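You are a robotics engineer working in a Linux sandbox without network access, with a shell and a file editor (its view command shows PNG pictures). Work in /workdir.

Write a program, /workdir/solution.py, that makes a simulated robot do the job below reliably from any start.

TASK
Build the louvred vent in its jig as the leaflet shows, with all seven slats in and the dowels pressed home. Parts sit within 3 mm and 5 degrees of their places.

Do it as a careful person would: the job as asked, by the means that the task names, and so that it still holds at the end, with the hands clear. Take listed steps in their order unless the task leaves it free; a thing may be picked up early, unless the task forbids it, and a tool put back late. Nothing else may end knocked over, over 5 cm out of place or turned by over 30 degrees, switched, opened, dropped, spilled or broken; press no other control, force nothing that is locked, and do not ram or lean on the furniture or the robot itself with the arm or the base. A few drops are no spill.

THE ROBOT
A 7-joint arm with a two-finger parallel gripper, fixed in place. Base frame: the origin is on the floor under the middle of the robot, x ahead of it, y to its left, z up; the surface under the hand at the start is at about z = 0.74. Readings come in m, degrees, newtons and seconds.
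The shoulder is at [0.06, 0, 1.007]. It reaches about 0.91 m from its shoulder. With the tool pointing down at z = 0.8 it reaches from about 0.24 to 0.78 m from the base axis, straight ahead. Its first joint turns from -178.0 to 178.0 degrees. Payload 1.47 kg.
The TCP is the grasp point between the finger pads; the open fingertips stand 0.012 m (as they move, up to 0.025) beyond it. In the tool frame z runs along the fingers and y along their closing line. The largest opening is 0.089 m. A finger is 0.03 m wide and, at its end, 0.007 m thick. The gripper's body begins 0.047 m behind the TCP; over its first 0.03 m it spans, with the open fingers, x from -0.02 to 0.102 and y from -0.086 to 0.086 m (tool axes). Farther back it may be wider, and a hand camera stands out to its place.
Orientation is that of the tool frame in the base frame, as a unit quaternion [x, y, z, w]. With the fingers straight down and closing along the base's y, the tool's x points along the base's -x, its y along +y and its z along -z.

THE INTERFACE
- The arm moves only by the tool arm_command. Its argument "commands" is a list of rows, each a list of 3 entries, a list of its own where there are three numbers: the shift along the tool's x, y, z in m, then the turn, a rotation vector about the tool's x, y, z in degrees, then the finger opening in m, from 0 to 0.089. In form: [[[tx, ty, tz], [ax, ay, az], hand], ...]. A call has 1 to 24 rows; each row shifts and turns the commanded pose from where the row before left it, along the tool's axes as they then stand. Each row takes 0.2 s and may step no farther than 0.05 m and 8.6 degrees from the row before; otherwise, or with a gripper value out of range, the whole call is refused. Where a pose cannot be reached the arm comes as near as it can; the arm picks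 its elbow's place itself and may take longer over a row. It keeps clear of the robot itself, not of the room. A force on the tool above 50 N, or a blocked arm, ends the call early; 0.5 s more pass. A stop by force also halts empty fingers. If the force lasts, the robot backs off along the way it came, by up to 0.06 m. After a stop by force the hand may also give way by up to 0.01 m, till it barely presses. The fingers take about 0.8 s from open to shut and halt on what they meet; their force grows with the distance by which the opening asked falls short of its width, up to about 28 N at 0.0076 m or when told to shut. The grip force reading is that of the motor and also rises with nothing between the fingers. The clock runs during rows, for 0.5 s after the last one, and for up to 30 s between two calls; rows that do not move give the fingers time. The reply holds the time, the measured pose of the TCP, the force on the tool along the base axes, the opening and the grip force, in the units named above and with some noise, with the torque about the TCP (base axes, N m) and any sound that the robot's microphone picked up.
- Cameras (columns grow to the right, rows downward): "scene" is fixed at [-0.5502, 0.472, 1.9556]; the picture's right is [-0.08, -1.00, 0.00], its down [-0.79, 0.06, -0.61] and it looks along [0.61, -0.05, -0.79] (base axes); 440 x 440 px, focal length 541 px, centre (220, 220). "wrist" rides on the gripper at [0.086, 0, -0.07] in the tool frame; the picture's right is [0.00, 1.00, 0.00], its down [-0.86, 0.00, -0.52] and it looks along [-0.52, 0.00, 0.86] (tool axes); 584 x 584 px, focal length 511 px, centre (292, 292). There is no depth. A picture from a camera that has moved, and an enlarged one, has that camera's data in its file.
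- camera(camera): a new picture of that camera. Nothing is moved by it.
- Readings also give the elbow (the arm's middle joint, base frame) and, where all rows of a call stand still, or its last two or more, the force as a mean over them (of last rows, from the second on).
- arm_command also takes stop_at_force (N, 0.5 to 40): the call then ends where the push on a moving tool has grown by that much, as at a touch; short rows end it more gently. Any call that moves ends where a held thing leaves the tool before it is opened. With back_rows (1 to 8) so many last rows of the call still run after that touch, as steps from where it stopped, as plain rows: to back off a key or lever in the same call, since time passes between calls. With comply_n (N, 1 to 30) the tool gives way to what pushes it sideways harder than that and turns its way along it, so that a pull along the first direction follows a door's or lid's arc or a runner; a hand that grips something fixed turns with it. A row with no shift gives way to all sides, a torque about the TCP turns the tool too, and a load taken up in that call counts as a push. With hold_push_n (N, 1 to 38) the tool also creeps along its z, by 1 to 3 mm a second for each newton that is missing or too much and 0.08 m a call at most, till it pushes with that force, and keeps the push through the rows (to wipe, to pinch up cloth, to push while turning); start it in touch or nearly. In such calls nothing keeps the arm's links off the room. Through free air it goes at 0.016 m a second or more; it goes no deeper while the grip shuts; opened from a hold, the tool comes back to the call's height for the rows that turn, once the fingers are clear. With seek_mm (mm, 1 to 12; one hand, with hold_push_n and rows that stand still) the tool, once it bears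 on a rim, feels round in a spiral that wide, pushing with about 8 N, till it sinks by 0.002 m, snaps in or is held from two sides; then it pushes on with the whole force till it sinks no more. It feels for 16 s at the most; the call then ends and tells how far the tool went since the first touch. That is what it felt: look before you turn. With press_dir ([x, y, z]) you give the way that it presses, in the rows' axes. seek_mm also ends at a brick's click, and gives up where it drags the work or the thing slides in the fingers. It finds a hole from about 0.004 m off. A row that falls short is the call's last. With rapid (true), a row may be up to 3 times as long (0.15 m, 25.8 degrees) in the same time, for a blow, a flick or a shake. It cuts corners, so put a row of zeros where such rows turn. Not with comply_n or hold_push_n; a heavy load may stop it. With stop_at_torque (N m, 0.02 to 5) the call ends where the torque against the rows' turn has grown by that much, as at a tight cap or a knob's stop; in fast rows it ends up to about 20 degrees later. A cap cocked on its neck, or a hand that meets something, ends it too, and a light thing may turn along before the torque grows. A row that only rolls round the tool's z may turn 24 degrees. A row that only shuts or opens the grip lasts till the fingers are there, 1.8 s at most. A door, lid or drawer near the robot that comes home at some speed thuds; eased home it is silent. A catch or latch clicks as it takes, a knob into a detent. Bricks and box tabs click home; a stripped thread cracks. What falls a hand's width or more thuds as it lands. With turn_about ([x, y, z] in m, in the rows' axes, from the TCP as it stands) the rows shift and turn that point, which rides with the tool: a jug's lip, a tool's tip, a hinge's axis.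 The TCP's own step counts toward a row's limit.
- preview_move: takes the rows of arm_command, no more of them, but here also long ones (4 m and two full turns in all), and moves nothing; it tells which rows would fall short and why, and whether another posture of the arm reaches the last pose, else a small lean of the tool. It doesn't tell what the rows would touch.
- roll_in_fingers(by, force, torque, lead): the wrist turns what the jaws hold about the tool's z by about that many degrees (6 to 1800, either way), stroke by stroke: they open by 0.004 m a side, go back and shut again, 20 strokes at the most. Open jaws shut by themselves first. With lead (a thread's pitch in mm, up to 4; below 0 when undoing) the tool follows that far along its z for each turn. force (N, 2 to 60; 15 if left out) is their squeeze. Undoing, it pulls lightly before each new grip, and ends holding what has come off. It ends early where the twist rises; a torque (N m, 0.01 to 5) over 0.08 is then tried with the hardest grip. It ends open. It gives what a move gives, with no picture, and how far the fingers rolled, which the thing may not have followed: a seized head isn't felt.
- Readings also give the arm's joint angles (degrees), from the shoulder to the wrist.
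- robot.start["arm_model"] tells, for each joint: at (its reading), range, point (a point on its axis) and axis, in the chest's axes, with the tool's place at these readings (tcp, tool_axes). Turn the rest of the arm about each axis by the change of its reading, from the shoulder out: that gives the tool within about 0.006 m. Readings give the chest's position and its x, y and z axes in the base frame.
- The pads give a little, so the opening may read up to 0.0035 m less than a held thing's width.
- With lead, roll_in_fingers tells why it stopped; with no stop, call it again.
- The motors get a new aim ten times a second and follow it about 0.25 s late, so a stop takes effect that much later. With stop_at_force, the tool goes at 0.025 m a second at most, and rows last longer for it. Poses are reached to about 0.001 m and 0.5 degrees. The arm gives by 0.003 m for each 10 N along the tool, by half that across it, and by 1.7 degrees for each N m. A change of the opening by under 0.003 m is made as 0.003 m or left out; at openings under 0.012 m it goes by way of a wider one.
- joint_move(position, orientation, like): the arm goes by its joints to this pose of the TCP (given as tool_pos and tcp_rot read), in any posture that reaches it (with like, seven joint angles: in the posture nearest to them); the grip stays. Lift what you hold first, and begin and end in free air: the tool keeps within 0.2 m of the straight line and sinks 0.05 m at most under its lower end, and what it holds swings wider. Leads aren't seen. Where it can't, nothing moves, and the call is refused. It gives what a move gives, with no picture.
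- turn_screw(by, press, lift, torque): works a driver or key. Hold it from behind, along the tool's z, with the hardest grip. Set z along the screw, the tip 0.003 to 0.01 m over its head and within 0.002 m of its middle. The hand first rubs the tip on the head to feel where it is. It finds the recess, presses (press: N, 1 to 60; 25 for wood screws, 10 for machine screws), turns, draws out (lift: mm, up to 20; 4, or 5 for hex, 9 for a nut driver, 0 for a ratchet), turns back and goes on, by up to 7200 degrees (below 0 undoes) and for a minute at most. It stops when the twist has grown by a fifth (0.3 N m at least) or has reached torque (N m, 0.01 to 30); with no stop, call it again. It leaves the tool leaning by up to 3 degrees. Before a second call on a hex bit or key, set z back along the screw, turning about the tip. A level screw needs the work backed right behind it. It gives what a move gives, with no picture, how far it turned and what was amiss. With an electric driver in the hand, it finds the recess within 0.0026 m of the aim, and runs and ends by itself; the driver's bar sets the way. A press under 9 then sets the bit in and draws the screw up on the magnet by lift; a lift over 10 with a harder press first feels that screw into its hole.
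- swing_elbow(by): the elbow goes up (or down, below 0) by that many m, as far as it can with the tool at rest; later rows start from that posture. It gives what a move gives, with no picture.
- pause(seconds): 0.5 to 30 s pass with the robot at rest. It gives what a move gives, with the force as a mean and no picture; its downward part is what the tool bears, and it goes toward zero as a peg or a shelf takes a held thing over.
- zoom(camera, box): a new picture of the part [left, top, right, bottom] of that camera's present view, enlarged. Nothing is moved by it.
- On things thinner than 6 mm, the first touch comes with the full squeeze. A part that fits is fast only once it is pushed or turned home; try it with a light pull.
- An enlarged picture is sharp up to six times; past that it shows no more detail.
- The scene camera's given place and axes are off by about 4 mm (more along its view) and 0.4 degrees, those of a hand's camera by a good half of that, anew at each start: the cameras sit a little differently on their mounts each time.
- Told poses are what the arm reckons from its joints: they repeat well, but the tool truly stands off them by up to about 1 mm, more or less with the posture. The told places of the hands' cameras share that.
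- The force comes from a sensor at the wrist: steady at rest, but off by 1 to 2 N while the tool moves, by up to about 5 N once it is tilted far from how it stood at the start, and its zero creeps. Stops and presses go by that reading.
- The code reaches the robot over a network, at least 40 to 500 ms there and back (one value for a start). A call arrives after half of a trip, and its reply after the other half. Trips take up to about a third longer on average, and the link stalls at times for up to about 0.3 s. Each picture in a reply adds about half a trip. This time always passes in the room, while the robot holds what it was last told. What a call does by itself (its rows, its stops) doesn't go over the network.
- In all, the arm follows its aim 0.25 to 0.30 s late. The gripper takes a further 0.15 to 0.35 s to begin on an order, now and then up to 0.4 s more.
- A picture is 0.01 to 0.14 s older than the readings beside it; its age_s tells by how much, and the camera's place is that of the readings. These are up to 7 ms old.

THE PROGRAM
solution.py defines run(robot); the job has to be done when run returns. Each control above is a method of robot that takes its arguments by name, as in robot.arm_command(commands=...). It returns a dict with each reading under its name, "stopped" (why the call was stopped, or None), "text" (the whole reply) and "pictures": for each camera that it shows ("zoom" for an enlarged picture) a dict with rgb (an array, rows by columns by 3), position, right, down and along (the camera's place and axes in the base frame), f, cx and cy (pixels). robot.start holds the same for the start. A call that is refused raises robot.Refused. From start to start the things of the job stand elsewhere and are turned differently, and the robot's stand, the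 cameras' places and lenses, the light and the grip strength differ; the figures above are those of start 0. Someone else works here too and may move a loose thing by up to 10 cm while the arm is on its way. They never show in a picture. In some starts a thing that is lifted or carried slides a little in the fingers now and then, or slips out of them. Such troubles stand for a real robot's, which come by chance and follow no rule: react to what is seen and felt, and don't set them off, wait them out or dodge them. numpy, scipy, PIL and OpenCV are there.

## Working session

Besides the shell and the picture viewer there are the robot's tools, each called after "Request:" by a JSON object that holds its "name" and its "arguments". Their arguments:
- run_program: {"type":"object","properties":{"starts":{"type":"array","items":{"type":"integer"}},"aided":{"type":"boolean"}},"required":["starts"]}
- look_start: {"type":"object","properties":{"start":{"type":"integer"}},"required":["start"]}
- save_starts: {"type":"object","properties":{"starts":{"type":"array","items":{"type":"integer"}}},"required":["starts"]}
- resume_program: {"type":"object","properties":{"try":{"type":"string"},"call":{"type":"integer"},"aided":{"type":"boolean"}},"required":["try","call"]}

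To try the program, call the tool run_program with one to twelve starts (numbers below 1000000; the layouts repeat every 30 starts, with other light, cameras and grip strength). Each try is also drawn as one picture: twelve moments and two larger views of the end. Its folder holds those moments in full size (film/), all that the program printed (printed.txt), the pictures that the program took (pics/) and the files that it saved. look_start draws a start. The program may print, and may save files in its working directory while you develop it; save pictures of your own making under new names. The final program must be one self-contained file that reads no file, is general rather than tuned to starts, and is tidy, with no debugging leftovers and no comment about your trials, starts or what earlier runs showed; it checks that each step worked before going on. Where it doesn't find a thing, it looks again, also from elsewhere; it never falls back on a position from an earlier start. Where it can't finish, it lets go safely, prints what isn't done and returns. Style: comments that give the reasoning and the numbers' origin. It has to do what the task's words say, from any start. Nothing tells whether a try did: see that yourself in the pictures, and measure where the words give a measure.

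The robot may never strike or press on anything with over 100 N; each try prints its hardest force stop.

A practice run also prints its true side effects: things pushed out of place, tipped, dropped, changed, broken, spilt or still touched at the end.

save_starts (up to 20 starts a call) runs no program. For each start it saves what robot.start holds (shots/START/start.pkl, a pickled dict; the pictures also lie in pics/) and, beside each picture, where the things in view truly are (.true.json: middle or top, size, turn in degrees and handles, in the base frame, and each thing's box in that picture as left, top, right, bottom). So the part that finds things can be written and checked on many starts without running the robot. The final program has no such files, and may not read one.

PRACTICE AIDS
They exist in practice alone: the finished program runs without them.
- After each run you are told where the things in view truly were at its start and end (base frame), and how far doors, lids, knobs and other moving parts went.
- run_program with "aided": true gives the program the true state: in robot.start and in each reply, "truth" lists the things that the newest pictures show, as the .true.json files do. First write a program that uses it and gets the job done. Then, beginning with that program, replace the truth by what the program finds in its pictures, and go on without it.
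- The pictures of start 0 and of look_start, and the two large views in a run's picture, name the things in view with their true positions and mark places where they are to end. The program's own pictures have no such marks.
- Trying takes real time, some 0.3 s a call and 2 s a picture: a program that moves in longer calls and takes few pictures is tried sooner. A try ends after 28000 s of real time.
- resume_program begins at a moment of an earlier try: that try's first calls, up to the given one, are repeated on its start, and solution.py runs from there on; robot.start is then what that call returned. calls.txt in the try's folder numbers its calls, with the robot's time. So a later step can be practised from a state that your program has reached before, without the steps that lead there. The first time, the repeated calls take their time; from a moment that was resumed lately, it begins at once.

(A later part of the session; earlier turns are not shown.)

```bash
cd /workdir && cat src/c_eyes.py
```

```text
# ---------------------------------------------------------------------------- seeing

# Mixes of red, green and blue in which a thing stands out as brighter than what is round it.
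WOOD = [(1.0, 0.0, -1.0)]             # any wood against the grey bench, the dark plate or its own shaded side
RED = [(1.4, -1.4, 0.0)]              # the frame's red wood, also against pale wood
PALE = WOOD + [(-0.9, 1.5, 0.0)]      # pale wood, also against red wood
LIT = [(0.7, 0.1, -0.35)]              # the lit top of a slat, even where the picture is overexposed
YELLOW = [(0.0, 1.6, -1.6)]
BRIGHT = [(0.3, 0.4, 0.3)]
DARK = [(-0.4, -0.5, -0.4)]
CONTRAST = 25.0            # a step of this many grey levels is more than grain or a soft shadow
TO_RADIANS = np.repeat([1, np.pi / 180], 3)


def shade_gain(brightness):
    """An edge in the shade is weaker by as much as the light is."""
    return 120 / np.clip(brightness, 50, 120)


def edge_points(a, b, out, face, back, spacing):
    """Rows of (point, direction, way out of the thing, normal to face the eye, normal to face away)."""
    length = np.linalg.norm(b - a)
    count = max(1, round(length / spacing))
    return [[a + (b - a) * (i + 0.5) / count, (b - a) / length, out, face, back] for i in range(count)]


def face_edges(outline, z, spacing=0.003):
    """The rim of a level face: anticlockwise round the material, clockwise round a hole in it."""
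    corners, up = np.c_[outline, np.full(len(outline), z)], np.array([0, 0, 1.0])
    return np.array([row for a, b in zip(corners, np.roll(corners, -1, 0))
                     for row in edge_points(a, b, np.cross(b - a, up) / np.linalg.norm(b - a), up, -up, spacing)])


def rectangle(x, y):
    return np.array([(x[0], y[0]), (x[1], y[0]), (x[1], y[1]), (x[0], y[1])])


def hole_edges(x, y, z, radius):
    angles = -np.linspace(0, 2 * np.pi, 20, endpoint=False)
    return face_edges(np.c_[np.cos(angles), np.sin(angles)] * radius / np.cos(np.pi / 20) + (x, y), z, radius)


def hull_edges(corners, spacing=0.003):
    """The edges of a convex body; each counts only while it lies on the body's outline."""
    hull, rows = ConvexHull(corners), []
    normals = hull.equations[:, :3]
    for i, triangle in enumerate(hull.simplices):
        for k, j in enumerate(hull.neighbors[i]):
            if normals[i] @ normals[j] < 0.9999:
                a, b = corners[np.delete(triangle, k)]
                rows += edge_points(a, b, normals[i] + normals[j], normals[i], normals[j], spacing)
    return np.array(rows)


def crosswise(edges):
    return np.abs(edges[:, 1, 0]) < 0.75


def balanced(edges, times):
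    """Only a long thing's few crosswise edges tell its place along itself, so they are counted several times."""
    return np.repeat(edges, np.where(crosswise(edges), times, 1), 0)


def moved(T, edges):
    edges = edges @ T[:3, :3].T
    edges[:, 0] += T[:3, 3]
    return edges


class Camera:
    """Holds how a camera truly sits against its told place, and the gains that undo its colour cast."""

    def __init__(self):
        self.error, self.gain = np.eye(4), np.ones(3)


class Picture:
    def __init__(self, data, camera):
        axes = np.array([data['right'], data['down'], data['along']]).T
        self.told = pose(Rotation.from_matrix(axes).as_matrix(), data['position'])
        self.camera, self.f = camera, data['f']
        self.middle = np.array([data['cx'], data['cy']]) - 0.5
        self.rgb = data['rgb'].astype(np.float32)

    @property
    def pose(self):
        return self.told @ self.camera.error

    @property
    def tool(self):
        """The wrist camera's place is told more finely than the tool's."""
        return self.told @ inv(WRIST_CAMERA)

    def pixels(self, points):
        p = apply(inv(self.pose), points)
        return self.middle + self.f * p[..., :2] / np.maximum(p[..., 2:], 1e-3)

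    def cover(self, boxes, margin):
        """Blank out what these boxes hide."""
        for B, half in boxes:
            points = box_outline([(B, half + margin)], 0.01)
            points = points[apply(inv(self.pose), points)[:, 2] > 0.005]
            if len(points) > 2:
                cv2.fillConvexPoly(self.rgb, cv2.convexHull(self.pixels(points).round().astype(np.int32)), (np.nan,) * 3)

    def sample(self, points, tint):
        """The tint's mixes at an array (rows by columns) of points in the room; NaN where they are not seen."""
        uv = np.clip(self.pixels(points), -9, 9999).astype(np.float32)
        return cv2.remap(self.rgb, uv, None, cv2.INTER_LINEAR, borderValue=(np.nan,) * 3) @ np.float32(
            tint * self.camera.gain).T

    def profiles(self, edges, offsets, tint, screens):
        """For each edge point in view, how far the tint drops at these offsets across the edge."""
        eye = self.pose[:3, 3]
        point, along, out, face, back = edges.transpose(1, 0, 2)
        distance = np.linalg.norm(point - eye, axis=1)
        ray = (point - eye) / distance[:, None]
        across = np.cross(along, ray)
        size = np.linalg.norm(across, axis=1)
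        uv = self.pixels(point)
        seen = (((face * ray).sum(1) < 0) & ((back * ray).sum(1) >= 0) & (size > 0.25)
                & ((uv > 0) & (uv < self.rgb.shape[1])).all(1))
        seen[seen] = first_hit(eye, ray[seen], screens) > distance[seen] - 1.5 * MM
        if not seen.any():
            return np.empty((0, 3)), np.empty((0, 3)), np.empty(0), np.empty((0, len(offsets)))
        across = (across * (np.sign((across * out).sum(1)) / np.maximum(size, 1e-9))[:, None])[seen]
        point, along, pixel = point[seen], along[seen], distance[seen] / self.f
        step = offsets[1] - offsets[0]
        blur = max(1.0, 0.8 * np.median(pixel) / step)
        pad = int(3 * blur + 0.5)
        line = point[:, None] + (offsets[0] + step * np.arange(-pad, len(offsets) + pad))[:, None] * across[:, None]
        values = np.mean([self.sample(line + k * 0.5 * MM * along[:, None], [*tint, *BRIGHT]) for k in (-1, 0, 1)], 0)
        drop = -gaussian_filter1d(values[..., :-1], blur, 1, order=1, truncate=3).min(2) * blur * np.sqrt(2 * np.pi)
        drop = (drop * shade_gain(maximum_filter1d(np.nan_to_num(values[..., -1]), 2 * pad + 1)))[:, pad:-pad]
        keep = np.isfinite(drop[:, len(offsets) // 2])
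        return point[keep], across[keep], pixel[keep], np.nan_to_num(drop[keep])


def fit(edges, guess, pictures, spread, tint=WOOD, screens=(), camera_spread=None):
    """Lay a thing's edges on the pictures.

    spread is how far the guess may be off along (m) and about (degrees) its own axes. With
    camera_spread the camera's mounting is adjusted as well. Returns the pose, the share of the
    edge points in view that lie on a clear edge, and their number.
    """
    sigma = np.r_[spread * TO_RADIANS, camera_spread * TO_RADIANS if camera_spread else np.zeros(6)]
    camera, mounting = pictures[0].camera, pictures[0].camera.error
    lever = np.linalg.norm(edges[:, 0], axis=1).max()
    reach = np.clip(2.5 * max(sigma[:3].max(), sigma[3:6].max() * lever, 2 * sigma[6:9].max()), 3 * MM, 0.03)
    draws = np.random.default_rng(0).normal(size=(1500, 12)) * (np.arange(1500) > 0)[:, None]
    x, T, scatter = np.zeros(12), guess, 1.0   # x counts in spreads
    reaches = [reach]
    while reaches[-1] > 2.5 * MM:
        reaches.append(reaches[-1] / 2)
    for stage, reach in enumerate(reaches + reaches[-1:] * 2):
        offsets = np.linspace(-reach, reach, 41)
        slopes, pixels, drops = [], [], []
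        for picture in pictures:
            point, across, pixel, drop = picture.profiles(moved(T, edges), offsets, tint, screens)
            twists = [np.c_[across @ F[:3, :3], np.cross(point - F[:3, 3], across) @ F[:3, :3]]
                      for F in (T, picture.pose)]
            slopes.append(np.c_[twists[0], -twists[1]] * sigma)
            pixels.append(pixel)
            drops.append(drop)
        slope, pixel, drop = np.vstack(slopes), np.concatenate(pixels), np.vstack(drops)
        if len(drop) < 8:
            camera.error = mounting
            return guess, 0.0, 0
        rows, step = np.arange(len(drop)), offsets[1] - offsets[0]
        change = np.zeros(12)
        if stage < len(reaches) - 1:
            # Far from the answer the nearest edge may be the wrong one, so try many poses first.
            reward = np.pad(gaussian_filter1d(np.tanh(drop / CONTRAST), 1.5), ((0, 0), (1, 1)))
            some = rows[::1 + len(rows) // 500]
            trials = draws * scatter
            at = np.clip(np.rint(trials @ slope[some].T / step).astype(int) + 21, 0, 42)
            change = trials[np.argmax(reward[some, at].mean(1) - 0.002 * ((x + trials) ** 2).sum(1))]
            scatter /= 2
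        expected = slope @ change
        near = np.maximum(reach / 5, 1.5 * pixel)
        peaks = np.pad((drop[:, 1:-1] >= drop[:, :-2]) & (drop[:, 1:-1] > drop[:, 2:]), ((0, 0), (1, 1)))
        merit = peaks * np.maximum(drop, 0) * np.exp(-0.5 * ((offsets - expected[:, None]) / near[:, None]) ** 2)
        at = np.clip(merit.argmax(1), 1, 39)
        before, top, after = (drop[rows, at + k] for k in (-1, 0, 1))
        found = offsets[at] + step * np.clip(0.5 * (after - before) / np.maximum(2 * top - before - after, 1e-6), -1, 1)
        clear = peaks[rows, at] * np.tanh(np.maximum(top, 0) / (2 * CONTRAST)) ** 2
        noise = np.maximum(0.6 * pixel, reach / 12)
        for _ in range(4):
            # Neighbours along an edge share their errors, so ten points count as one.
            weight = clear / (1 + ((found - slope @ change) / noise) ** 2) ** 2 / noise ** 2 / 10
            change = np.linalg.solve(slope.T @ (weight[:, None] * slope) + np.eye(12), slope.T @ (weight * found) - x)
        x += change
        T, camera.error = guess @ nudge(x[:6] * sigma[:6]), mounting @ nudge(x[6:] * sigma[6:])
    on_edge = (clear > 0.1) & (np.abs(found - slope @ change) < np.maximum(1.2 * pixel, 0.5 * MM))
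    return T, on_edge.mean(), int(on_edge.sum())


def fit_closely(edges, guess, picture, spread, tint, screens=()):
    """Like fit, but None unless the crosswise edges agree too; the long ones match anywhere along a thing."""
    sigma = spread * TO_RADIANS
    loosest = np.argmax(sigma * np.repeat([1, np.linalg.norm(edges[:, 0], axis=1).max()], 3))
    for off in (0, -1.5, 1.5):
        T = guess @ nudge(off * sigma * np.eye(6)[loosest])
        for _ in range(2):   # the second time the guess no longer pulls
            T, share, count = fit(edges, T, [picture], spread, tint, screens)
        _, ends_share, _ = fit(edges[crosswise(edges)], T, [picture], np.zeros(6), tint, screens)
        if share > 0.4 and count > 20 and (ends_share > 0.35 or not spread[0]):
            return T
    return None


class Grain:
    """The marks on a thing's top, noted while it lies at a known place, to know it by in later pictures."""

    def __init__(self, picture, T, half):
        x, y = np.meshgrid(*(np.arange(-h + 0.5 * MM, h - 0.5 * MM, 0.4 * MM) for h in half[:2]))
        points = np.dstack([x, y, np.full(x.shape, half[2])])
        marks = self.marks(picture, picture.pixels(apply(T, points)))
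        clear = np.abs(np.nan_to_num(marks)) > np.nanmedian(np.abs(marks))
        self.points, self.values = points[clear].astype(np.float32), marks[clear]

    @staticmethod
    @functools.lru_cache(2)
    def relief(picture):
        """The fine detail alone, which shade and colour cast leave as it is."""
        grey = np.log(picture.rgb.sum(2) + 30)
        return np.tanh((cv2.GaussianBlur(grey, (5, 5), 1.0) - cv2.GaussianBlur(grey, (11, 11), 2.5)) / 0.015)

    def marks(self, picture, pixels):
        return cv2.remap(self.relief(picture), np.clip(pixels, -9, 9999).astype(np.float32), None, cv2.INTER_LINEAR,
                         borderValue=np.nan)

    def locate(self, picture, guess, pivot):
        """Its pose, if it has at most slid along its x and z and swivelled about the pivot, and how well it matches."""
        rng, spread = np.random.default_rng(0), np.array([0.005, 0.0003, 0.009, 8])
        trials = np.vstack([rng.normal(size=(count, 4)) * [size, 1, size, size]
                            for count, size in ((6000, 1), (2000, 0.35), (500, 0.08))])
        some = rng.permutation(len(self.points))[:20000]
        if len(some) < 100:
            return guess, 0.0
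        in_view = np.isfinite(self.marks(picture, picture.pixels(apply(guess, self.points[some, None]))))[:, 0]
        some = some[in_view][:700]
        (x, y, z), values = (self.points[some] - np.float32(pivot)).T, self.values[some]
        if len(some) < 100:
            return guess, 0.0
        for scatter in (0.1, 0.07, 0.05, 0.03, 0.02, 0.01, 0):
            along, across, up, swivel = np.float32(trials * spread).T[..., None]
            c, s = np.cos(np.radians(swivel)), np.sin(np.radians(swivel))
            points = np.dstack([c * x + s * z + along, y + across, c * z - s * x + up])
            marks = self.marks(picture, picture.pixels(apply(guess @ shift(*pivot), points)))
            seen, marks = np.isfinite(marks), np.nan_to_num(marks)
            match = marks @ values / np.sqrt(((marks ** 2).sum(1) + 5) * (seen @ values ** 2 + 5))
            order = np.argsort(-match)
            trials = np.repeat(trials[order[:50]], 20, 0)
            # Half of the new trials step along differences of good ones, which follows a narrow ridge.
            trials[1::2] += rng.normal(size=(500, 4)) * scatter * np.array([1, 4, 1, 1])
            trials[2::2] += (rng.permutation(trials) - rng.permutation(trials))[2::2] * 0.7
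        along, across, up, swivel = trials[0] * spread
        return guess @ shift(*pivot) @ shift(along, 0, up) @ turn('y', swivel) @ shift(*-pivot), match[order[0]]


class Plan:
    """The pictures laid on one level. Edges at that height agree in all of them; others smear."""

    def __init__(self, pictures, frame, x, y, cell, tint=WOOD):
        self.frame, self.cell = frame @ shift(x[0], y[0]), cell
        columns, rows = np.meshgrid(np.arange(0, x[1] - x[0], cell), np.arange(0, y[1] - y[0], cell))
        points = apply(self.frame, np.dstack([columns, rows, 0 * rows]))
        self.slope, views = np.zeros((2,) + rows.shape, np.float32), np.zeros(rows.shape, np.float32)
        for picture in pictures:
            image = cv2.GaussianBlur(picture.sample(points, tint[:1])[..., 0], (3, 3), 0.7)
            slope = np.array([cv2.Sobel(image, cv2.CV_32F, 1, 0), cv2.Sobel(image, cv2.CV_32F, 0, 1)]) / 3
            size = np.hypot(*slope) + 1e-3
            views += np.isfinite(size)
            self.slope += np.nan_to_num(slope / size * np.tanh(size / (1.5 * CONTRAST)))
        self.slope /= np.maximum(views, 1)

    def search(self, edges, turns, count):
        """The best places of a face's rim, as (score, pose); the poses lie in the plan's level."""
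        half = int(np.linalg.norm(edges[:, 0, :2], axis=1).max() / self.cell) + 4
        size = [cv2.getOptimalDFTSize(n + half) for n in self.slope.shape[1:]]
        spectra = scipy.fft.rfft2(self.slope, size)
        best, best_turn = np.full(self.slope.shape[1:], -1.0), np.zeros(self.slope.shape[1:])
        for degrees in turns:
            turned = moved(turn('z', degrees), edges)
            column, row = np.rint(-turned[:, 0, :2] / self.cell).astype(int).T
            stencil = np.zeros([2] + size, np.float32)
            for axis in (0, 1):
                np.add.at(stencil[axis], (row, column), -turned[:, 2, axis] / len(edges))
            score = scipy.fft.irfft2((spectra * scipy.fft.rfft2(stencil)).sum(0), size)[:len(best), :best.shape[1]]
            best_turn[score > best] = degrees
            best = np.maximum(best, score)
        rows, columns = np.nonzero(best == cv2.dilate(best, np.ones((7, 7))))
        order = np.argsort(-best[rows, columns])[:count]
        return [(best[r, c], self.frame @ flat(c * self.cell, r * self.cell, 0, best_turn[r, c]))
                for r, c in zip(rows[order], columns[order])]
```

```bash
cd /workdir && cat src/f_plan.py
```

```text
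# ---------------------------------------------------------------------------- planning

SPARE = 0.010        # the fingers come in this much wider than a part
LET_GO = 0.006       # and open by this much to let go of it
ROOM = 0.0015        # the least gap between the hand and anything else


class Room:
    """What the hand has to keep clear of: things and walls as boxes, and the bench under them."""

    def __init__(self, things, walls, level):
        self.boxes, self.walls, self.level = things + walls, walls, level
        self.points = box_outline(things, 0.006)

    def gap(self, T, hand):
        corners = apply(inv(T), self.points)
        corners = corners[((corners > hand.points.min(0) - 0.02) & (corners < hand.points.max(0) + 0.02)).all(1)]
        return min(gap(apply(T, hand.points), self.boxes), gap(corners, hand.boxes) if len(corners) else 1)

    def clear(self, T, hand):
        """The gap for work at T. The bench's height is known best, and a wall has to leave room to open and turn."""
        if hand.lowest(T) < self.level or gap(apply(T, BODY_POINTS), self.walls) < 0.04:
            return -1
        return self.gap(T, hand)


@functools.cache
def close_edges(kind, roll):
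    """A kind's edges for close pictures from the side that this roll turns up, in that side's frame."""
    return moved(turn('x', -roll), balanced(kind.outline, 4)) if roll else kind.close


class Grip:
    """A way to hold a thing, with the pads' lowest corner `depth` under its top.

    The hand is turned by `yaw` against the thing; at 0 the fingers close along its y and the camera is
    on its +x side. The pads lie `offset` from its middle toward the camera's side. `lean` tips the fingers
    that way, which lifts the camera. With a `roll` about its length, another of its faces counts as its top.
    `cost` ranks the grips of one kind.
    """

    def __init__(self, kind, cost, offset, lean, depth, yaw, roll):
        self.cost, self.lean, self.face, self.edges = cost, lean, turn('x', roll), close_edges(kind, roll)
        self.way = self.face[:3, 2]
        self.half = half = np.abs(kind.half @ self.face[:3, :3])
        self.width = 2 * half[0 if yaw % 180 else 1]
        self.loose = max(self.width + LET_GO, 0.0125)   # narrower openings go by way of a wider one
        a = np.radians(lean)
        tips = shift(offset + PAD * np.cos(a) * np.clip(lean / 45, -1, 1), 0, half[2] - depth + PAD * abs(np.sin(a)))
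        self.tool = self.face @ turn('z', yaw) @ tips @ DOWN @ turn('y', lean) @ shift(z=-tip(self.width))
        self.pivot = apply(turn('z', yaw), (offset, 0, half[2] - depth / 2))   # in the face's frame


def grips(kind, choices, yaws=(0, 180), rolls=(0,)):
    """choices are (cost, offset, lean, depth) in mm and degrees; those that bring the palm too near are left out."""
    every = [Grip(kind, cost, offset * MM, lean, depth * MM, yaw, roll)
             for cost, offset, lean, depth in choices for yaw in yaws for roll in rolls]
    return [grip for grip in every if gap(apply(grip.tool, BODY_POINTS), [(np.eye(4), kind.half)]) > 0]


def carrying(kind, offsets, depths, rolls=(0,)):
    """Grips that only have to carry a thing; the best is upright, deep and over the middle."""
    return grips(kind, [(abs(offset) / max(offsets) + abs(lean) / 30 + i / 2, offset, lean, depth)
                        for offset in sorted({*offsets, *(-offset for offset in offsets)})
                        for i, depth in enumerate(depths) for lean in (0, 15, -15, 30, -30, 45, 60)], rolls=rolls)


# A dowel close by the jig, or far off and lying crosswise, can only be taken by its ends.
CARRYING_GRIPS = {
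    **{kind: carrying(kind, (0, 30, 60, 90), (28, 18)) for kind in JAMBS.values()},
    RAIL: carrying(RAIL, (0, 20, 40, 58), (28, 14)),
    SLAT: carrying(SLAT, (0, 25, 50), (18,)),
    DOWEL: carrying(DOWEL, (0, 9), (9.2, 8.2)) + grips(DOWEL, [(1.2, offset, 0, 9.2) for offset in (20, -20)]) + grips(
        DOWEL, [(0.8, 0, 0, 9.2), (1.1, 11, 0, 9.2), (1.1, -11, 0, 9.2), (1.4, 2, 20, 9.2), (1.4, -2, -20, 9.2),
                (1.8, 0, 33, 9.2), (2.3, 0, 45, 9.2), (2.8, 2, 60, 9.2), (3, 0, 0, 8.2)], yaws=(90, 270)),
    STRIP: carrying(STRIP, (0, 40, 80), (11.5,)),
}

# For parts that have fallen over. The shallower grips stay above the jig's plate or a strip close by.
FALLEN_GRIPS = {
    **{kind: carrying(kind, (0, 30, 70), (20, 8.5), (90, 270)) + carrying(kind, (0, 30, 70), (28, 18), (180,))
       for kind in JAMBS.values()},
    RAIL: carrying(RAIL, (0, 25, 55), (15, 8), (90, 270)),
    SLAT: carrying(SLAT, (0, 25, 50, 70), (11, 6.2, 5.3), (90, 270)) + carrying(SLAT, (0, 25, 50, 70), (12, 7), (0, 180)),
    DOWEL: [],
    STRIP: carrying(STRIP, (0, 40, 80), (28, 18), (90, 270)),
}

# A strip too far off for any grip is raked in: the open fingers lean over it and come down behind it.
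RAKES = grips(STRIP, [(lean / 30, 41, lean, 10.5) for lean in (25, 35, 45, 55)], yaws=(90, 270))

# Grips for building in. The camera sees about 80 mm ahead of the pads, so rails, slats and strips
# are held such that an end or a hole is in view. A lying dowel is taken by one end with the hand
# leaning 60 degrees, which leaves it leaning 30 degrees the other way once the dowel stands up.
FITTING_GRIPS = {
    **{kind: CARRYING_GRIPS[kind] for kind in JAMBS.values()},
    RAIL: grips(RAIL, [(cost + i / 2, offset, lean, depth) for i, depth in enumerate((28, 20)) for cost, offset, lean
                            in ((0, 0, 15), (0.4, 15, 0), (0.6, 0, 30), (1.2, 35, -12), (1.5, -10, 45))]),
    SLAT: grips(SLAT, [(lean / 50 + abs(aside) / 20, max(0, 12 - lean) + aside, lean, 13 + lean / 10)
                            for lean in (0, 15, 23, 30, 35, 40, 50, 60) for aside in (0, 15, -15)[:2 + (lean > 20)]]),
    DOWEL: grips(DOWEL, [(abs(lean - 60) / 10, -7, lean, 9.2) for lean in (60, 55, 63)]),
    STRIP: grips(STRIP, [(abs(offset) / 50 + lean / 50, offset, lean, 11.5) for offset, lean in
                              ((40, 0), (65, 0), (90, 0), (22, 15), (45, 15), (8, 30), (35, 30))]),
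}


# Ways into the guides, in mm: a shift toward the end on the camera's side, a shift across, and how far that end and
# the other are past the guides' rim. A jamb or a slat has 1 mm of play or less, so one end goes in first with room
# to spare and then guides the other. A slat meets its groove's lower wall 7.7 mm before the sharp lip of the upper
# one, so it passes the first on the far side and then leans on it to pass the lip.
JAMB_ENTRY = [(-3, 0, -4, -12), (-3, 0, 5, -3), (1, 0, 5, -3), (1, 0, 5, 5), (0, 0, 7, 7)]
SLAT_ENTRY = [(-2, -1, -4, -10), (-2, -1, 5, -1), (0.8, -1, 5, -1), (0.8, -1, 5, 5), (0, 1, 5, 5), (0, 1, 11.5, 11.5)]
PLAIN_ENTRY = [(0, 0, -4, -4), (0, 0, 7, 7)]
# After a miss the part is aimed anew, and then off to each side by a little more than its play (mm along, across).
AIMS = [(0, 0), (0, 0), (1.5, 0), (-1.5, 0), (0, 1.4), (0, -1.4), (3, 0), (-3, 0)]
# A dowel's chamfer finds its hole from 1.9 mm off (mm toward the camera, and aside).
DOWEL_AIMS = [(0, 0), (-2.4, 0), (2.4, 0), (0, 2.2), (0, -2.2), (-4.6, 0), (4.6, 0)]
SLOT_AIMS = [0, 2.2, -2.2, 4.4, -4.4, 6.6, -6.6]   # and so does a slat's with a slot of its block


class Seat:
    """Where a part belongs. It goes in along the frame's -z and first meets its guides `travel` before home.

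    `lies` are its possible poses in that frame. The hand takes it in at least to `least` before
    home, and at most to `most`, with a push of no more than `push`.
    """

    def __init__(self, name, kind, frame, lies, travel, entry=PLAIN_ENTRY, least=0.0, most=0.0, push=14):
        self.name, self.kind, self.frame, self.lies = name, kind, frame, lies
        self.travel, self.entry, self.least, self.most, self.push = travel, entry, least, most, push

    def stations(self, ahead):
        """The entry as moves in the seat's frame; ahead is 1 if the camera is on the frame's +x side, else -1."""
        half = self.kind.half
        return [shift(ahead * along, across, self.travel - (lead + trail) / 2 - half[2])
                @ turn('y', np.degrees(ahead * (lead - trail) / (2 * half[0]))) @ shift(z=half[2])
                for along, across, lead, trail in np.array(self.entry) * MM]

    def foot(self, T):
        """The level, along the way in, of the foremost corner of a part at T."""
        return apply(inv(self.frame) @ T, CORNERS * self.kind.half)[:, 2].min()

    def backed(self, T, by):
        return shift(*self.frame[:3, 2] * by) @ T

    def error(self, T):
        """How far a part at T is from home: along the way in, across it, and in degrees."""
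        offset = apply(inv(self.frame), T[:3, 3])
        if self.kind is DOWEL:
            angle = np.degrees(np.arccos(min(1, abs(T[:3, 0] @ self.frame[:3, 2]))))
        else:
            angle = min(apart(self.frame @ self.lies[0] @ twin, T)[1] for twin in self.kind.twins)
        return offset[2], np.linalg.norm(offset[:2]), angle

    def guides(self, T):
        """Whether a part at T is in so far that it can be left to itself or pressed home."""
        along, across, angle = self.error(T)
        return along < self.least + 0.003 and across < 0.004 and angle < (12 if self.kind is DOWEL else 2.5)


class Planner:
    def __init__(self, kinematics):
        self.kinematics = kinematics

    def posture(self, T, room):
        """Joint angles for T with the forearm clear of the room, or None."""
        q = self.kinematics.solve(T)
        if q is None or gap(self.kinematics.link_points(q), room.boxes) < 0.05:
            return None
        return q

    def stand(self, T, way, room, hand):
        """The cost of having the hand at T, which it leaves along `way`, and the posture there."""
        q = self.posture(T, room)
        if q is None or self.kinematics.solve_from(raised(T, 0.03), q) is None:
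            return np.inf, None
        least = min(room.clear(shift(*by * way) @ T, hand) for by in (0, 0.01, 0.025))
        if least < ROOM:
            return np.inf, None
        return self.kinematics.strain(q) + max(0, 0.006 - least) / 0.004, q

    def lookout(self, T, way, room):
        """A pose 65 mm from T along `way` for the open hand, a little aside where reach or room ask for it; or None."""
        inward = self.kinematics.bearing(T[:3, 3]) + 180
        for by, aside in [(0, 0), *itertools.product((0.02, 0.04), (0, 45, -45, 90, -90, 180))]:
            over = shift(*by * turn('z', inward + aside)[:3, 0] + 0.065 * way) @ T
            if self.posture(over, room) is not None and room.gap(over, bare_hand(OPEN)) > 0.012:
                return over
        return None

    def release(self, seat, T, room, grip, least=ROOM):
        """How far before home the hand has to let go, T being its pose with the part at home."""
        for short in np.arange(seat.most, seat.least + 1e-6, 1.5 * MM):
            if room.clear(seat.backed(T, short), bare_hand(grip.loose)) >= least:
                return short
        return None

    def takes(self, thing, choices, room):
        """(cost, grip, posture) for each grip that the hand can take on the thing, by the grips' rank."""
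        for grip in sorted(choices, key=lambda grip: grip.cost):
            T, way = thing.pose @ grip.tool, thing.pose[:3, :3] @ grip.way
            if T[2, 2] < -0.3:   # fingers that point farther up would take the wrist down to the bench
                cost, q = self.stand(T, way, room, bare_hand(grip.width + SPARE + 2 * thing.play))
                if q is not None and self.lookout(T, way, room) is not None:
                    yield grip.cost + cost, grip, q

    def transfer(self, takes, seat, room):
        """The best (cost, grip, lie) to bring a thing to the seat, or None."""
        best, best_cost = None, np.inf
        for take_cost, grip, start in takes:
            if grip.cost >= best_cost:
                break
            for lie in seat.lies:
                T = seat.frame @ lie @ grip.tool
                q = self.posture(seat.backed(T, seat.least), room) if take_cost < best_cost and T[2, 2] < -0.3 else None
                if q is None:
                    continue
                cost = take_cost + self.kinematics.strain(q) + abs(q[6] - start[6]) / 400
                if cost >= best_cost or self.kinematics.solve_from(raised(seat.backed(T, seat.travel), 0.04), q) is None:
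                    continue
                short = self.release(seat, T, room, grip)
                if short is not None and cost + (short - seat.most) / 0.006 < best_cost:
                    best_cost = cost + (short - seat.most) / 0.006
                    best = best_cost, grip, lie
        return best

    def shifted(self, T, q, by, bend=15):
        """T shifted by that vector, or by as much of it as the joints allow, and the posture there."""
        for part in (1, 0.75, 0.5, 0.25)[:4 * by.any()]:
            solved = self.kinematics.solve_from(shift(*part * by) @ T, q, bend)
            if solved is not None:
                return shift(*part * by) @ T, solved
        return T, q

    def leg(self, start, goal, room, hand, height):
        """From over start to over goal in an even sweep of the joints, at the lowest clear level `height` or more up.

        start and goal are (pose, posture). Returns the poses on the way, or None.
        """
        kinematics = self.kinematics
        ends = [(kinematics.bearing(T[:3, 3]), kinematics.radius(T[:3, 3])) for T, _ in (start, goal)]
        for level in room.level + height + np.array([0, 0.015, 0.03, 0.05, 0.08, 0.12, 0.17, 0.22, 0.27]):
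            def lifted(T, q):
                return self.shifted(T, q, UP * max(0, level - hand.lowest(T)))

            (A, qa), (B, qb) = lifted(*start), lifted(*goal)
            count = int(max(np.abs(qb - qa).max() / 6.5, apart(A, B)[0] / 0.035, apart(A, B)[1] / 7.5)) + 1
            sweep = []
            for q, (bearing, radius) in zip(np.linspace(qa, qb, count + 1)[1:-1], np.linspace(*ends, count + 1)[1:]):
                T = kinematics.forward(q)[0]
                if hand.loaded:   # a turning wrist would swing the load out over the bench's edge, so keep it on an arc
                    T, q = self.shifted(T, q, apply(flat(*kinematics.shoulder[:2], T[2, 3], bearing), (radius, 0, 0)) - T[:3, 3])
                T, q = lifted(T, q)
                if (room.gap(T, hand) < 0.012 or hand.lowest(T) < room.level + 0.03
                        or gap(kinematics.link_points(q), room.boxes) < 0.045):
                    break
                sweep.append(T)
            else:
                if count == 1 or min(room.gap(T, hand) for T in (A, B)) > 0.008:
                    # The arm lags its aim and would cut the corners without a still row at each.
                    return [A, A, *sweep, B, B]
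        return None

    def drawn_in(self, T):
        """The hand at T's bearing and at an easy reach, fingers down, as (pose, posture)."""
        shoulder = self.kinematics.shoulder
        T = flat(*shoulder[:2], max(T[2, 3], shoulder[2] - 0.1), self.kinematics.bearing(T[:3, 3])) @ shift(0.4) @ DOWN
        return T, self.kinematics.solve(T)

    def route(self, start, goal, room, hand, height):
        """Poses from start to goal, both (pose, posture), or None. The hand may have to be drawn in to pass the leaflet."""
        for vias in ([], [start], [goal], [start, goal]):
            stops = [start] + [self.drawn_in(T) for T, _ in vias] + [goal]
            if all(q is not None for _, q in stops):
                legs = [self.leg(a, b, room, hand, height) for a, b in zip(stops, stops[1:])]
                if all(legs):
                    return sum(legs, []) + [goal[0]]
        return None
```

```bash
cd /workdir && grep -n "def jamb_like" -A16 src_bak28/e_find.py; cat /tmp/c2.py; cat dev/f2.py; cat dev/f1.py | head -60; ls; ls runs 2>/dev/null | tail -30
```

```text
63:def jamb_like(T, pictures, spread):
64-    """Which jamb this is and which way round: only the right guess has its groove mouths on edges."""
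65-    guesses = []
66-    for (side, kind), flip in itertools.product(JAMBS.items(), (0, 180)):
67-        placing, share, _ = fit(kind.edges, T @ turn('z', flip), pictures, spread, kind.tint)
68-        x, y, z = kind.edges[:, 0].T
69-        mouths = kind.edges[(np.abs(x) < 0.121) & (np.abs(y * side + 0.008) < 0.0035) & (z > 0.022)]
70-        guesses.append((share + fit(mouths, placing, pictures, np.zeros(6), kind.tint)[1], kind, placing, share))
71-    return max(guesses, key=lambda guess: guess[0])[1:]
72-
73-
74-def candidates(kind, pictures, bench, area, height):
75-    """(score, thing) for what looks like this kind, standing with its middle at this height."""
76-    half = kind.half
77-    rim_z = 0 if kind is DOWEL else half[2] - (0.7 * MM if kind is SLAT else 0)
78-    rim = face_edges(rectangle((-half[0], half[0]), (-half[1], half[1])), 0, 0.002)
79-    step = min(10, np.degrees(0.0035 / half[:2].max()))
import sys; sys.argv=sys.argv[:1]
exec(open('/workdir/dev/f2.py').read())
exec(open('/workdir/dev/ov.py').read().split('if __name__')[0].split('read())')[1])
def marks(side):
    top=jamb_top(side); return top[(np.abs(top[:,0,0])<0.121)&(np.abs(top[:,0,1])<0.0115)]
for run in ['23:0','23:2','23:3','23:4','23:5','23:6','23:9','23:11','23:13','23:14','23:15','23:19','21:8','29:6']:
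    b=builder(run,0); L=load(run); pics=[wrist(e,b.camera) for e in L[1:9] if e['data']['rgb'].shape[0]>500]; out=run.ljust(6)
    for t in b.loose:
        for side,k in JAMBS.items():
            if t.kind is k:
                out+=' S %.2f/%.2f'%tuple(fit(marks(side),t.pose@X,pics,np.zeros(6),RED)[1] for X in (np.eye(4),turn('z',180)))
    for e in L[:45]:
        for f in e['fits']:
            if f['who'] in('see_part','see_seated') and abs(np.abs(f['edges'][:,0,0]).max()-.15)<.001 and abs(np.abs(f['edges'][:,0,1]).max()-.012)<.001 and f['T'][2,2]>.99:
                p=getpic(e,f); r=max((fit(marks(s),f['T'],[p],np.zeros(6),RED)[1:] for s in(1,-1))); w=max(fit(marks(s),f['T']@turn('z',180)@shift(0.008),[p],np.zeros(6),RED)[1] for s in (1,-1)); out+=' %s %.2f(%d)/%.2f'%(f['who'][4],*r,w); break
    print(out)
import sys; A=sys.argv[1:]; sys.argv=sys.argv[:1]
exec(open('/workdir/dev/f1.py').read())
def boxes_for(b,kind):
    known=b.loose+list(b.built.values())
    alike = boxes_of(thing for thing in known if thing.kind.red == kind.red)+placed(b.leaflet, LEAFLET_BOXES)
    unlike = boxes_of(thing for thing in known if thing.kind.red != kind.red) + placed(b.jig, JIG_BOXES[:1])
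    (unlike if kind.red else alike).extend(placed(b.jig, JIG_BOXES[1:])); return alike,unlike
def vmap(v):
    p,val,_=v; im=np.nan_to_num(p.rgb[::2,::2]).astype(np.uint8).copy(); m=val[1:-1,1:-1]; im[m==1]=(0,255,0); im[m==0]=im[m==0]//2+np.uint8([0,0,100]); return im
if __name__=='__main__' and A:
    run,state,idx,kind=eval(A[0]); b=builder(run,state); L=load(run); pics=[wrist(L[i],b.camera) for i in idx]
    lo=Leftovers(pics,kind.red,b.bench,*boxes_for(b,kind))
    show(vcat([hcat([np.nan_to_num(p.rgb[::2,::2]).astype(np.uint8) for p in pics]),hcat([vmap(v) for v in lo.views])]))
    for p in pics:
        rgb=p.sample(apply(b.jig,[[(x,0,0) for x in (-0.05,0,0.05)]]),np.eye(3)).reshape(-1,3); print(rgb.round())
exec(open('/workdir/dev/sets.py').read())
def builder(run,state):
    d=pickle.load(open(rundir(run)+'/state%s.pkl'%state,'rb'))
    class R: start={**d['model'],'tcp_rot':[0,1,0,0],'tool_pos':[.3,0,1]}
    b=Builder(R()); K={k.name:k for k in KINDS}; th=lambda t:Thing(K[t[0]],*t[1:])
    b.camera.error,b.level,b.jig,b.leaflet=d['err'],d['level'],d['jig'],d['leaflet']; b.loose=[th(t) for t in d['loose']]; b.built={n:th(t) for n,t in d['built'].items()}
    b.camera.gain=d['gain']; return b
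if __name__=='__main__' and len(sys.argv)>1:
  _ls=Leftovers.search
  def _search(s,half,guesses,anywhere=True):
    r=_ls(s,half,guesses,anywhere); print('    leftovers',len(s.views),'pics cover %.2f'%r[1],None if r[0] is None else (P4(r[0]),r[0][2,:3].round(2))); return r
  Leftovers.search=_search
  ims=[]
  for run,state,idx in eval(sys.argv[1]):
    b=builder(run,state); L=load(run); pics=[wrist(L[i],b.camera) for i in idx]
    [setattr(t,'stray',True) for t in b.loose if t.kind is list(STEPS.values())[state][0]]
    b.survey=lambda:[]; b.look_round_part=lambda k,T:[]
    t=time.time(); b.take_stock([t.kind for t in b.loose if t.stray] or PARTS,pics); print(run,'%.1f s'%(time.time()-t),len(b.loose))
    for th in b.loose:
        if th.stray:
            print('  ',th.kind.name,P4(th.pose),th.pose[2,:3].round(2),[n for n in STEPS if STEPS[n][0] is th.kind and 'jamb' in n and b.seat(n).guides(th.pose)])
            p=min(pics,key=lambda p:np.linalg.norm(p.pixels(th.pose[:3,3])-292)); ims.append(overlay(p,[(th.kind.outline,th.pose)]))
  show(hcat(ims))
dev
pics
runs
shots
solution.py
src
src_bak17
src_bak25
src_bak28
start0
023_start19
023_start2
023_start3
023_start4
023_start5
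023_start6
023_start9
024_start4
025_start0
025_start4
025_start5
025_start8
026_start2
027_start0
027_start11
027_start4
027_start6
028_start6
029_start0
029_start13
029_start4
029_start6
030_start11
030_start15
030_start2
030_start3
030_start30
030_start5
030_start8
030_start9
```

```bash
cd /workdir && cat dev/wrap.py; cat dev/lg.sh; cat dev/sum.sh; cat dev/mk.py; cat dev/ed.py; cat dev/h2.py
```

```text
# ================= dev instrumentation
import pickle,time,traceback,builtins
np.set_printoptions(precision=2,suppress=True,linewidth=200)
LOG=[]; NCALL=[0]; TXT=[]
def print(*a): TXT.append(' '.join(str(x) for x in a))
def P6(T): return np.r_[T[:3,3]*1e3,np.degrees(rotvec(T))].round(2)
def P4(T): return np.r_[T[:3,3]*1e3,heading(T[:3,0])].round(1)
_init=Picture.__init__
def _pinit(self,data,camera):
    _init(self,data,camera); self.n=len(LOG); LOG.append(dict(data=data,fits=[],call=NCALL[0]))
Picture.__init__=_pinit
_fit=fit
def fit(edges,guess,pictures,spread,tint=WOOD,screens=(),camera_spread=None):
    r=_fit(edges,guess,pictures,spread,tint,screens,camera_spread)
    who=sys._getframe(1).f_code.co_name
    if who not in('find_things','jamb_like','find_leaflet','find_slat_block','right_way_round','<listcomp>','fit_closely'):
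        print('    fit',who,'pic',pictures[0].n,'d',P6(inv(guess)@r[0]),'share %.2f n %d'%r[1:])
        for p in pictures: LOG[p.n]['fits'].append(dict(who=who,edges=edges.astype(np.float32),guess=guess,T=r[0],spread=spread,tint=tint,screens=screens,err=p.camera.error,gain=p.camera.gain.copy(),mask=np.packbits(np.isnan(p.rgb[...,0]))))
    return r
import sys
class Spy:
    def __init__(s,r): s.r=r; s.start=r.start; s.Refused=r.Refused
    def __getattr__(s,n):
        def f(**k):
            NCALL[0]+=1; r=getattr(s.r,n)(**k)
            if n=='arm_command' and (len(k)>1 or r['stopped'] or sys._getframe(3).f_code.co_name=='enter'): print('    call',NCALL[0],'t',r['time_s'],'F',r['ft_force'],'M',r['torque'],'w',r['width'],(r['stopped'] or '')[:70])
            if 'short' in r['text'] or 'reach' in r['text'] or 'thud' in r['text'] or (r['stopped'] and 'as much as' not in r['stopped']) or 'sound' in r['text']: print('    TEXT',NCALL[0],r.get('joint angles'),r['text'].split('chest axes:')[-1][50:350].replace('\n',' | '))
            return r
        return f
def _trace(name,after=None):
    f=getattr(Builder,name)
    def g(self,*a,**k):
        r=f(self,*a,**k)
        if after: after(self,r,*a)
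        return r
    setattr(Builder,name,g)
_trace('travel',lambda s,r,*a:print('    at',P4(s.arm.aim),'q',s.arm.joints.round().astype(int),'off',P6(inv(s.arm.aim)@s.arm.measured)[:3]))
_trace('calibrate',lambda s,r:print('JIG',P4(s.jig),'cam',P6(s.camera.error)))
_trace('take_stock',lambda s,r,*a:print('STOCK',[(t.kind.name,*P4(t.pose).round().astype(int).tolist()) for t in s.loose],None if s.leaflet is None else P4(s.leaflet)))
_trace('pick',lambda s,r,t,g:print('  picked',t.kind.name,'grip',P6(g.tool),'cost',round(g.cost,2),'w',s.arm.reply['width']))
_trace('enter',lambda s,r,seat,lie,drift,aim:print('  entered',r,'aim',aim,'drift',(P6(inv(seat.frame)@drift@seat.frame))[[0,1,2,5]]))
_trace('insert_dowel',lambda s,r,seat,lie:print('  entered True dowel',P6(inv(seat.frame)@s.arm.measured@s.hold)[:3]))
_trace('back_out',lambda s,r:print('  backed out',r))
_sh=Builder.see_hold
def _see_hold(s,pic):
    h=s.hold; pv=shift(*s.grip.pivot); r=_sh(s,pic)
    if s.held.kind is not DOWEL: print('    hold pic',pic.n,r,P6(inv(h@pv)@s.hold@pv)[[0,1,2,4]])
    return r
Builder.see_hold=_see_hold
_gl=Grain.locate
def _loc(s,pic,guess,pivot):
    r=_gl(s,pic,guess,pivot); pv=shift(*pivot); print('    grain %.2f'%r[1],P6(inv(guess@pv)@r[0]@pv)[[0,2,4]]); return r
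Grain.locate=_loc
_fc=fit_closely
def fit_closely(edges,guess,picture,spread,tint,screens=()):
    r=_fc(edges,guess,picture,spread,tint,screens); who=sys._getframe(1).f_code.co_name
    if who=='see_part' or r is None: print('    close',who,'pic',picture.n,None if r is None else P6(inv(guess)@r))
    LOG[picture.n]['fits'].append(dict(who=who,edges=edges.astype(np.float32),guess=guess,T=guess if r is None else r,spread=spread,tint=tint,screens=screens,err=picture.camera.error,gain=picture.camera.gain.copy(),mask=np.packbits(np.isnan(picture.rgb[...,0]))))
    return r
_trace('press',lambda s,r,*a:print('  pressed, left %.1f'%(r*1e3)))
_trace('check',lambda s,r,*a:print('  checked, left %.1f'%(r*1e3)))
_err=Seat.error
def _e(self,T):
    r=_err(self,T)
    if sys._getframe(1).f_code.co_name=='enter': print('    seat error %.1f %.1f %.1f'%(r[0]*1e3,r[1]*1e3,r[2]))
    return r
Seat.error=_e
_trace('feel_plate',lambda s,r:print('LEVEL',s.level))
_trace('set_down',lambda s,r,*a:print('  set down',P4(s.loose[-1].pose)))
_trace('look_into_jig',lambda s,r,*a:print('  frame',[(n,P4(inv(s.jig)@t.pose)) for n,t in s.built.items() if 'jamb' in n]))
_trace('find_fallen',lambda s,r,k,*a:print('FALLEN',k.name,[(P4(t.pose),t.pose[2,:3].round(2)) for t in s.loose[-1:]*r]))
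_ls=Leftovers.search
def _search(s,half,guesses,anywhere=True):
    r=_ls(s,half,guesses,anywhere); print('    leftovers',len(s.views),'pics cover %.2f'%r[1],None if r[0] is None else (P4(r[0]),r[0][2,:3].round(2))); return r
Leftovers.search=_search
_trace('stage',lambda s,r,t,c,axis,onw,seat=None:print('  stage axis',axis,'onward' if seat else 'open',r,len(c)))
_trace('drag',lambda s,r,*a:print('  dragged'))
_trace('bear',lambda s,r,seat,home,idle,force,until:print('    bear',force,'left %.1f'%(r*1e3),'felt',(np.array(s.arm.reply['ft_force'])-idle).round(1)))
_ts=Builder.take_stock
def _take_stock(s,needed,pictures=None):
    save_state(s,'stateS%d.pkl'%len(LOG)); print('TAKE stock pic',len(LOG),[k.name for k in needed][:2]); _ts(s,needed,pictures)
Builder.take_stock=_take_stock
def save_state(b,name):
    th=lambda t:(t.kind.name,t.pose,t.stray)
    pickle.dump(dict(call=NCALL[0],err=b.camera.error,gain=b.camera.gain,level=b.level,jig=b.jig,leaflet=b.leaflet,loose=[th(t) for t in b.loose],built={n:th(t) for n,t in b.built.items()},aim=b.arm.aim,opening=b.arm.opening,model=MODEL[0]),open(name,'wb'))
def load_state(b,d):
    K={k.name:k for k in KINDS}; th=lambda t:Thing(K[t[0]],*t[1:])
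    b.camera.error,b.level,b.jig,b.leaflet=d['err'],d['level'],d['jig'],d['leaflet']; b.loose=[th(t) for t in d['loose']]; b.built={n:th(t) for n,t in d['built'].items()}
    b.camera.gain=d['gain']; b.measured_up=True; b.done=set(b.built)
    b.arm.aim,b.arm.opening=d['aim'],d['opening']; NCALL[0]=d['call']
MODEL=[None]; SKIP=(); NAMES=list(STEPS); T0=time.time(); NTR=[0]
Builder.to_do=lambda s:[n for i,n in enumerate(NAMES) if n not in s.done and FIRST<=i<LAST and i not in SKIP]
_bi=Builder.build_in
def _build_in(s,name):
    i=NAMES.index(name); save_state(s,'state%d.pkl'%i if not os.path.exists('state%d.pkl'%i) else 'state%d_%d.pkl'%(i,NTR[0])); print('STEP',i,name,'call',NCALL[0],'t',s.arm.reply['time_s'],'real',round(time.time()-T0)); _bi(s,name)
Builder.build_in=_build_in
_rec=Builder.recover
def _recover(s):
    NTR[0]+=1; print('  recover call',NCALL[0],'w',s.arm.reply['width'],P4(s.arm.measured)); s.robot.camera(camera='scene'); s.snap(); _rec(s)
Builder.recover=_recover
import os
def run(robot):
    robot=Spy(robot)
    if STATE: robot.start={**robot.start,**STATE['model']}
    MODEL[0]={k:robot.start[k] for k in('arm_model','chest position')}
    b=Builder(robot)
    try:
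        if STATE: load_state(b,STATE)
        if EXTRA: EXTRA(b)
        b.work()
        if b.to_do(): print('Not done',b.to_do()[0]); b.free_hand(); b.rise(0.1)
        save_state(b,'state%d.pkl'%LAST); print('END call',NCALL[0],'t',b.arm.reply['time_s'],'real',round(time.time()-T0))
    except Exception: print(traceback.format_exc())
    pickle.dump(LOG,open('log.pkl','wb')); open('log.txt','w').write('\n'.join(TXT)+'\n')
    builtins.print('; '.join(t[:70] if t[:3]!='Tra' else t[-120:] for t in TXT if t[:3] in('Tro','Tra','END','Not'))[:600])
#!/bin/bash
# lg.sh RUN START FROM TO : condensed log
f=/workdir/runs/$(printf %03d $1)_start$2/log.txt
grep -n "" $f | sed -n "$3,$4p" | grep -vE " at \[|fit (calibrate|see_frame|look_into|right_way|<lambda>)|:  frame|STOCK|    call |stage axis . .* False" | cut -c1-${5:-150}
#!/bin/bash
# sum.sh RUN : one line per start
for d in /workdir/runs/$(printf %03d $1)_start*; do echo -n "== ${d##*start}:"; grep -E "^STEP|entered|^Trouble|set down|Traceback|^END|^Not done|^FALLEN|dragged" $d/log.txt | awk '/^STEP/{printf " %s",$2; next} /entered True/{next} /entered False/{printf "x"; next} /set down/{printf "d"; next} /dragged/{printf "g"; next} /^FALLEN/{printf "F"; next} /^END/{printf " END %s",$5; next} {s=$0; sub(/Trouble: (the )?/,"",s); printf "[%s]", substr(s,1,60)}'; echo; done
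import sys,glob,pickle
# mk.py final | mk.py first last [run]
src=''.join(open(f).read() for f in sorted(glob.glob('/workdir/src/*.py')))
if sys.argv[1]!='final':
    first,last=int(sys.argv[1]),int(sys.argv[2]); st=None
    if len(sys.argv)>3:
        r=sys.argv[3].split(':'); d=glob.glob('/workdir/runs/%03d_start%s'%(int(r[0]),r[1] if r[1:] else '*'))[0]; st=open(d+'/state%d.pkl'%first,'rb').read(); print(d,'call',pickle.loads(st)['call'])
    src+=open('/workdir/dev/wrap.py').read()+'\nFIRST,LAST=%d,%d\nSTATE=%s\n'%(first,last,'pickle.loads(%r)'%st if st else None)
    src+=open(sys.argv[4]).read() if len(sys.argv)>4 else 'EXTRA=None\n'
open('/workdir/solution.py','w').write(src)
def sub(f,a,b,n=1):
    s=open(f).read(); assert s.count(a)>=1,(f,a); open(f,'w').write(s.replace(a,b) if n==0 else s.replace(a,b,n))
def cut(f,a,b,new):
    s=open(f).read(); i=s.index(a); j=s.index(b,i); open(f,'w').write(s[:i]+new+s[j:])
A,B,C,D,E,F,G=['/workdir/src/'+n+'.py' for n in('a_head','b_arm','c_eyes','d_parts','e_find','f_plan','g_build')]
W='/workdir/dev/wrap.py'
exec(open('/workdir/dev/ov.py').read().split("if __name__")[0])
items=eval(sys.argv[1]); c=int(sys.argv[2]); k=float(sys.argv[3]); crop=eval(sys.argv[4]); run=sys.argv[5] if len(sys.argv)>5 else '17'
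ims=[]
for s,i in items:
    L=load('%s:%d'%(run,s)); e=dict(L[i])
    im=draw(e,k,crop); cv2.putText(im,'%d:%d'%(s,i),(5,20),0,.6,(255,255,0),2); ims.append(im)
while len(ims)%c: ims.append(ims[0]*0)
show(vcat([hcat(ims[i:i+c]) for i in range(0,len(ims),c)]))
```

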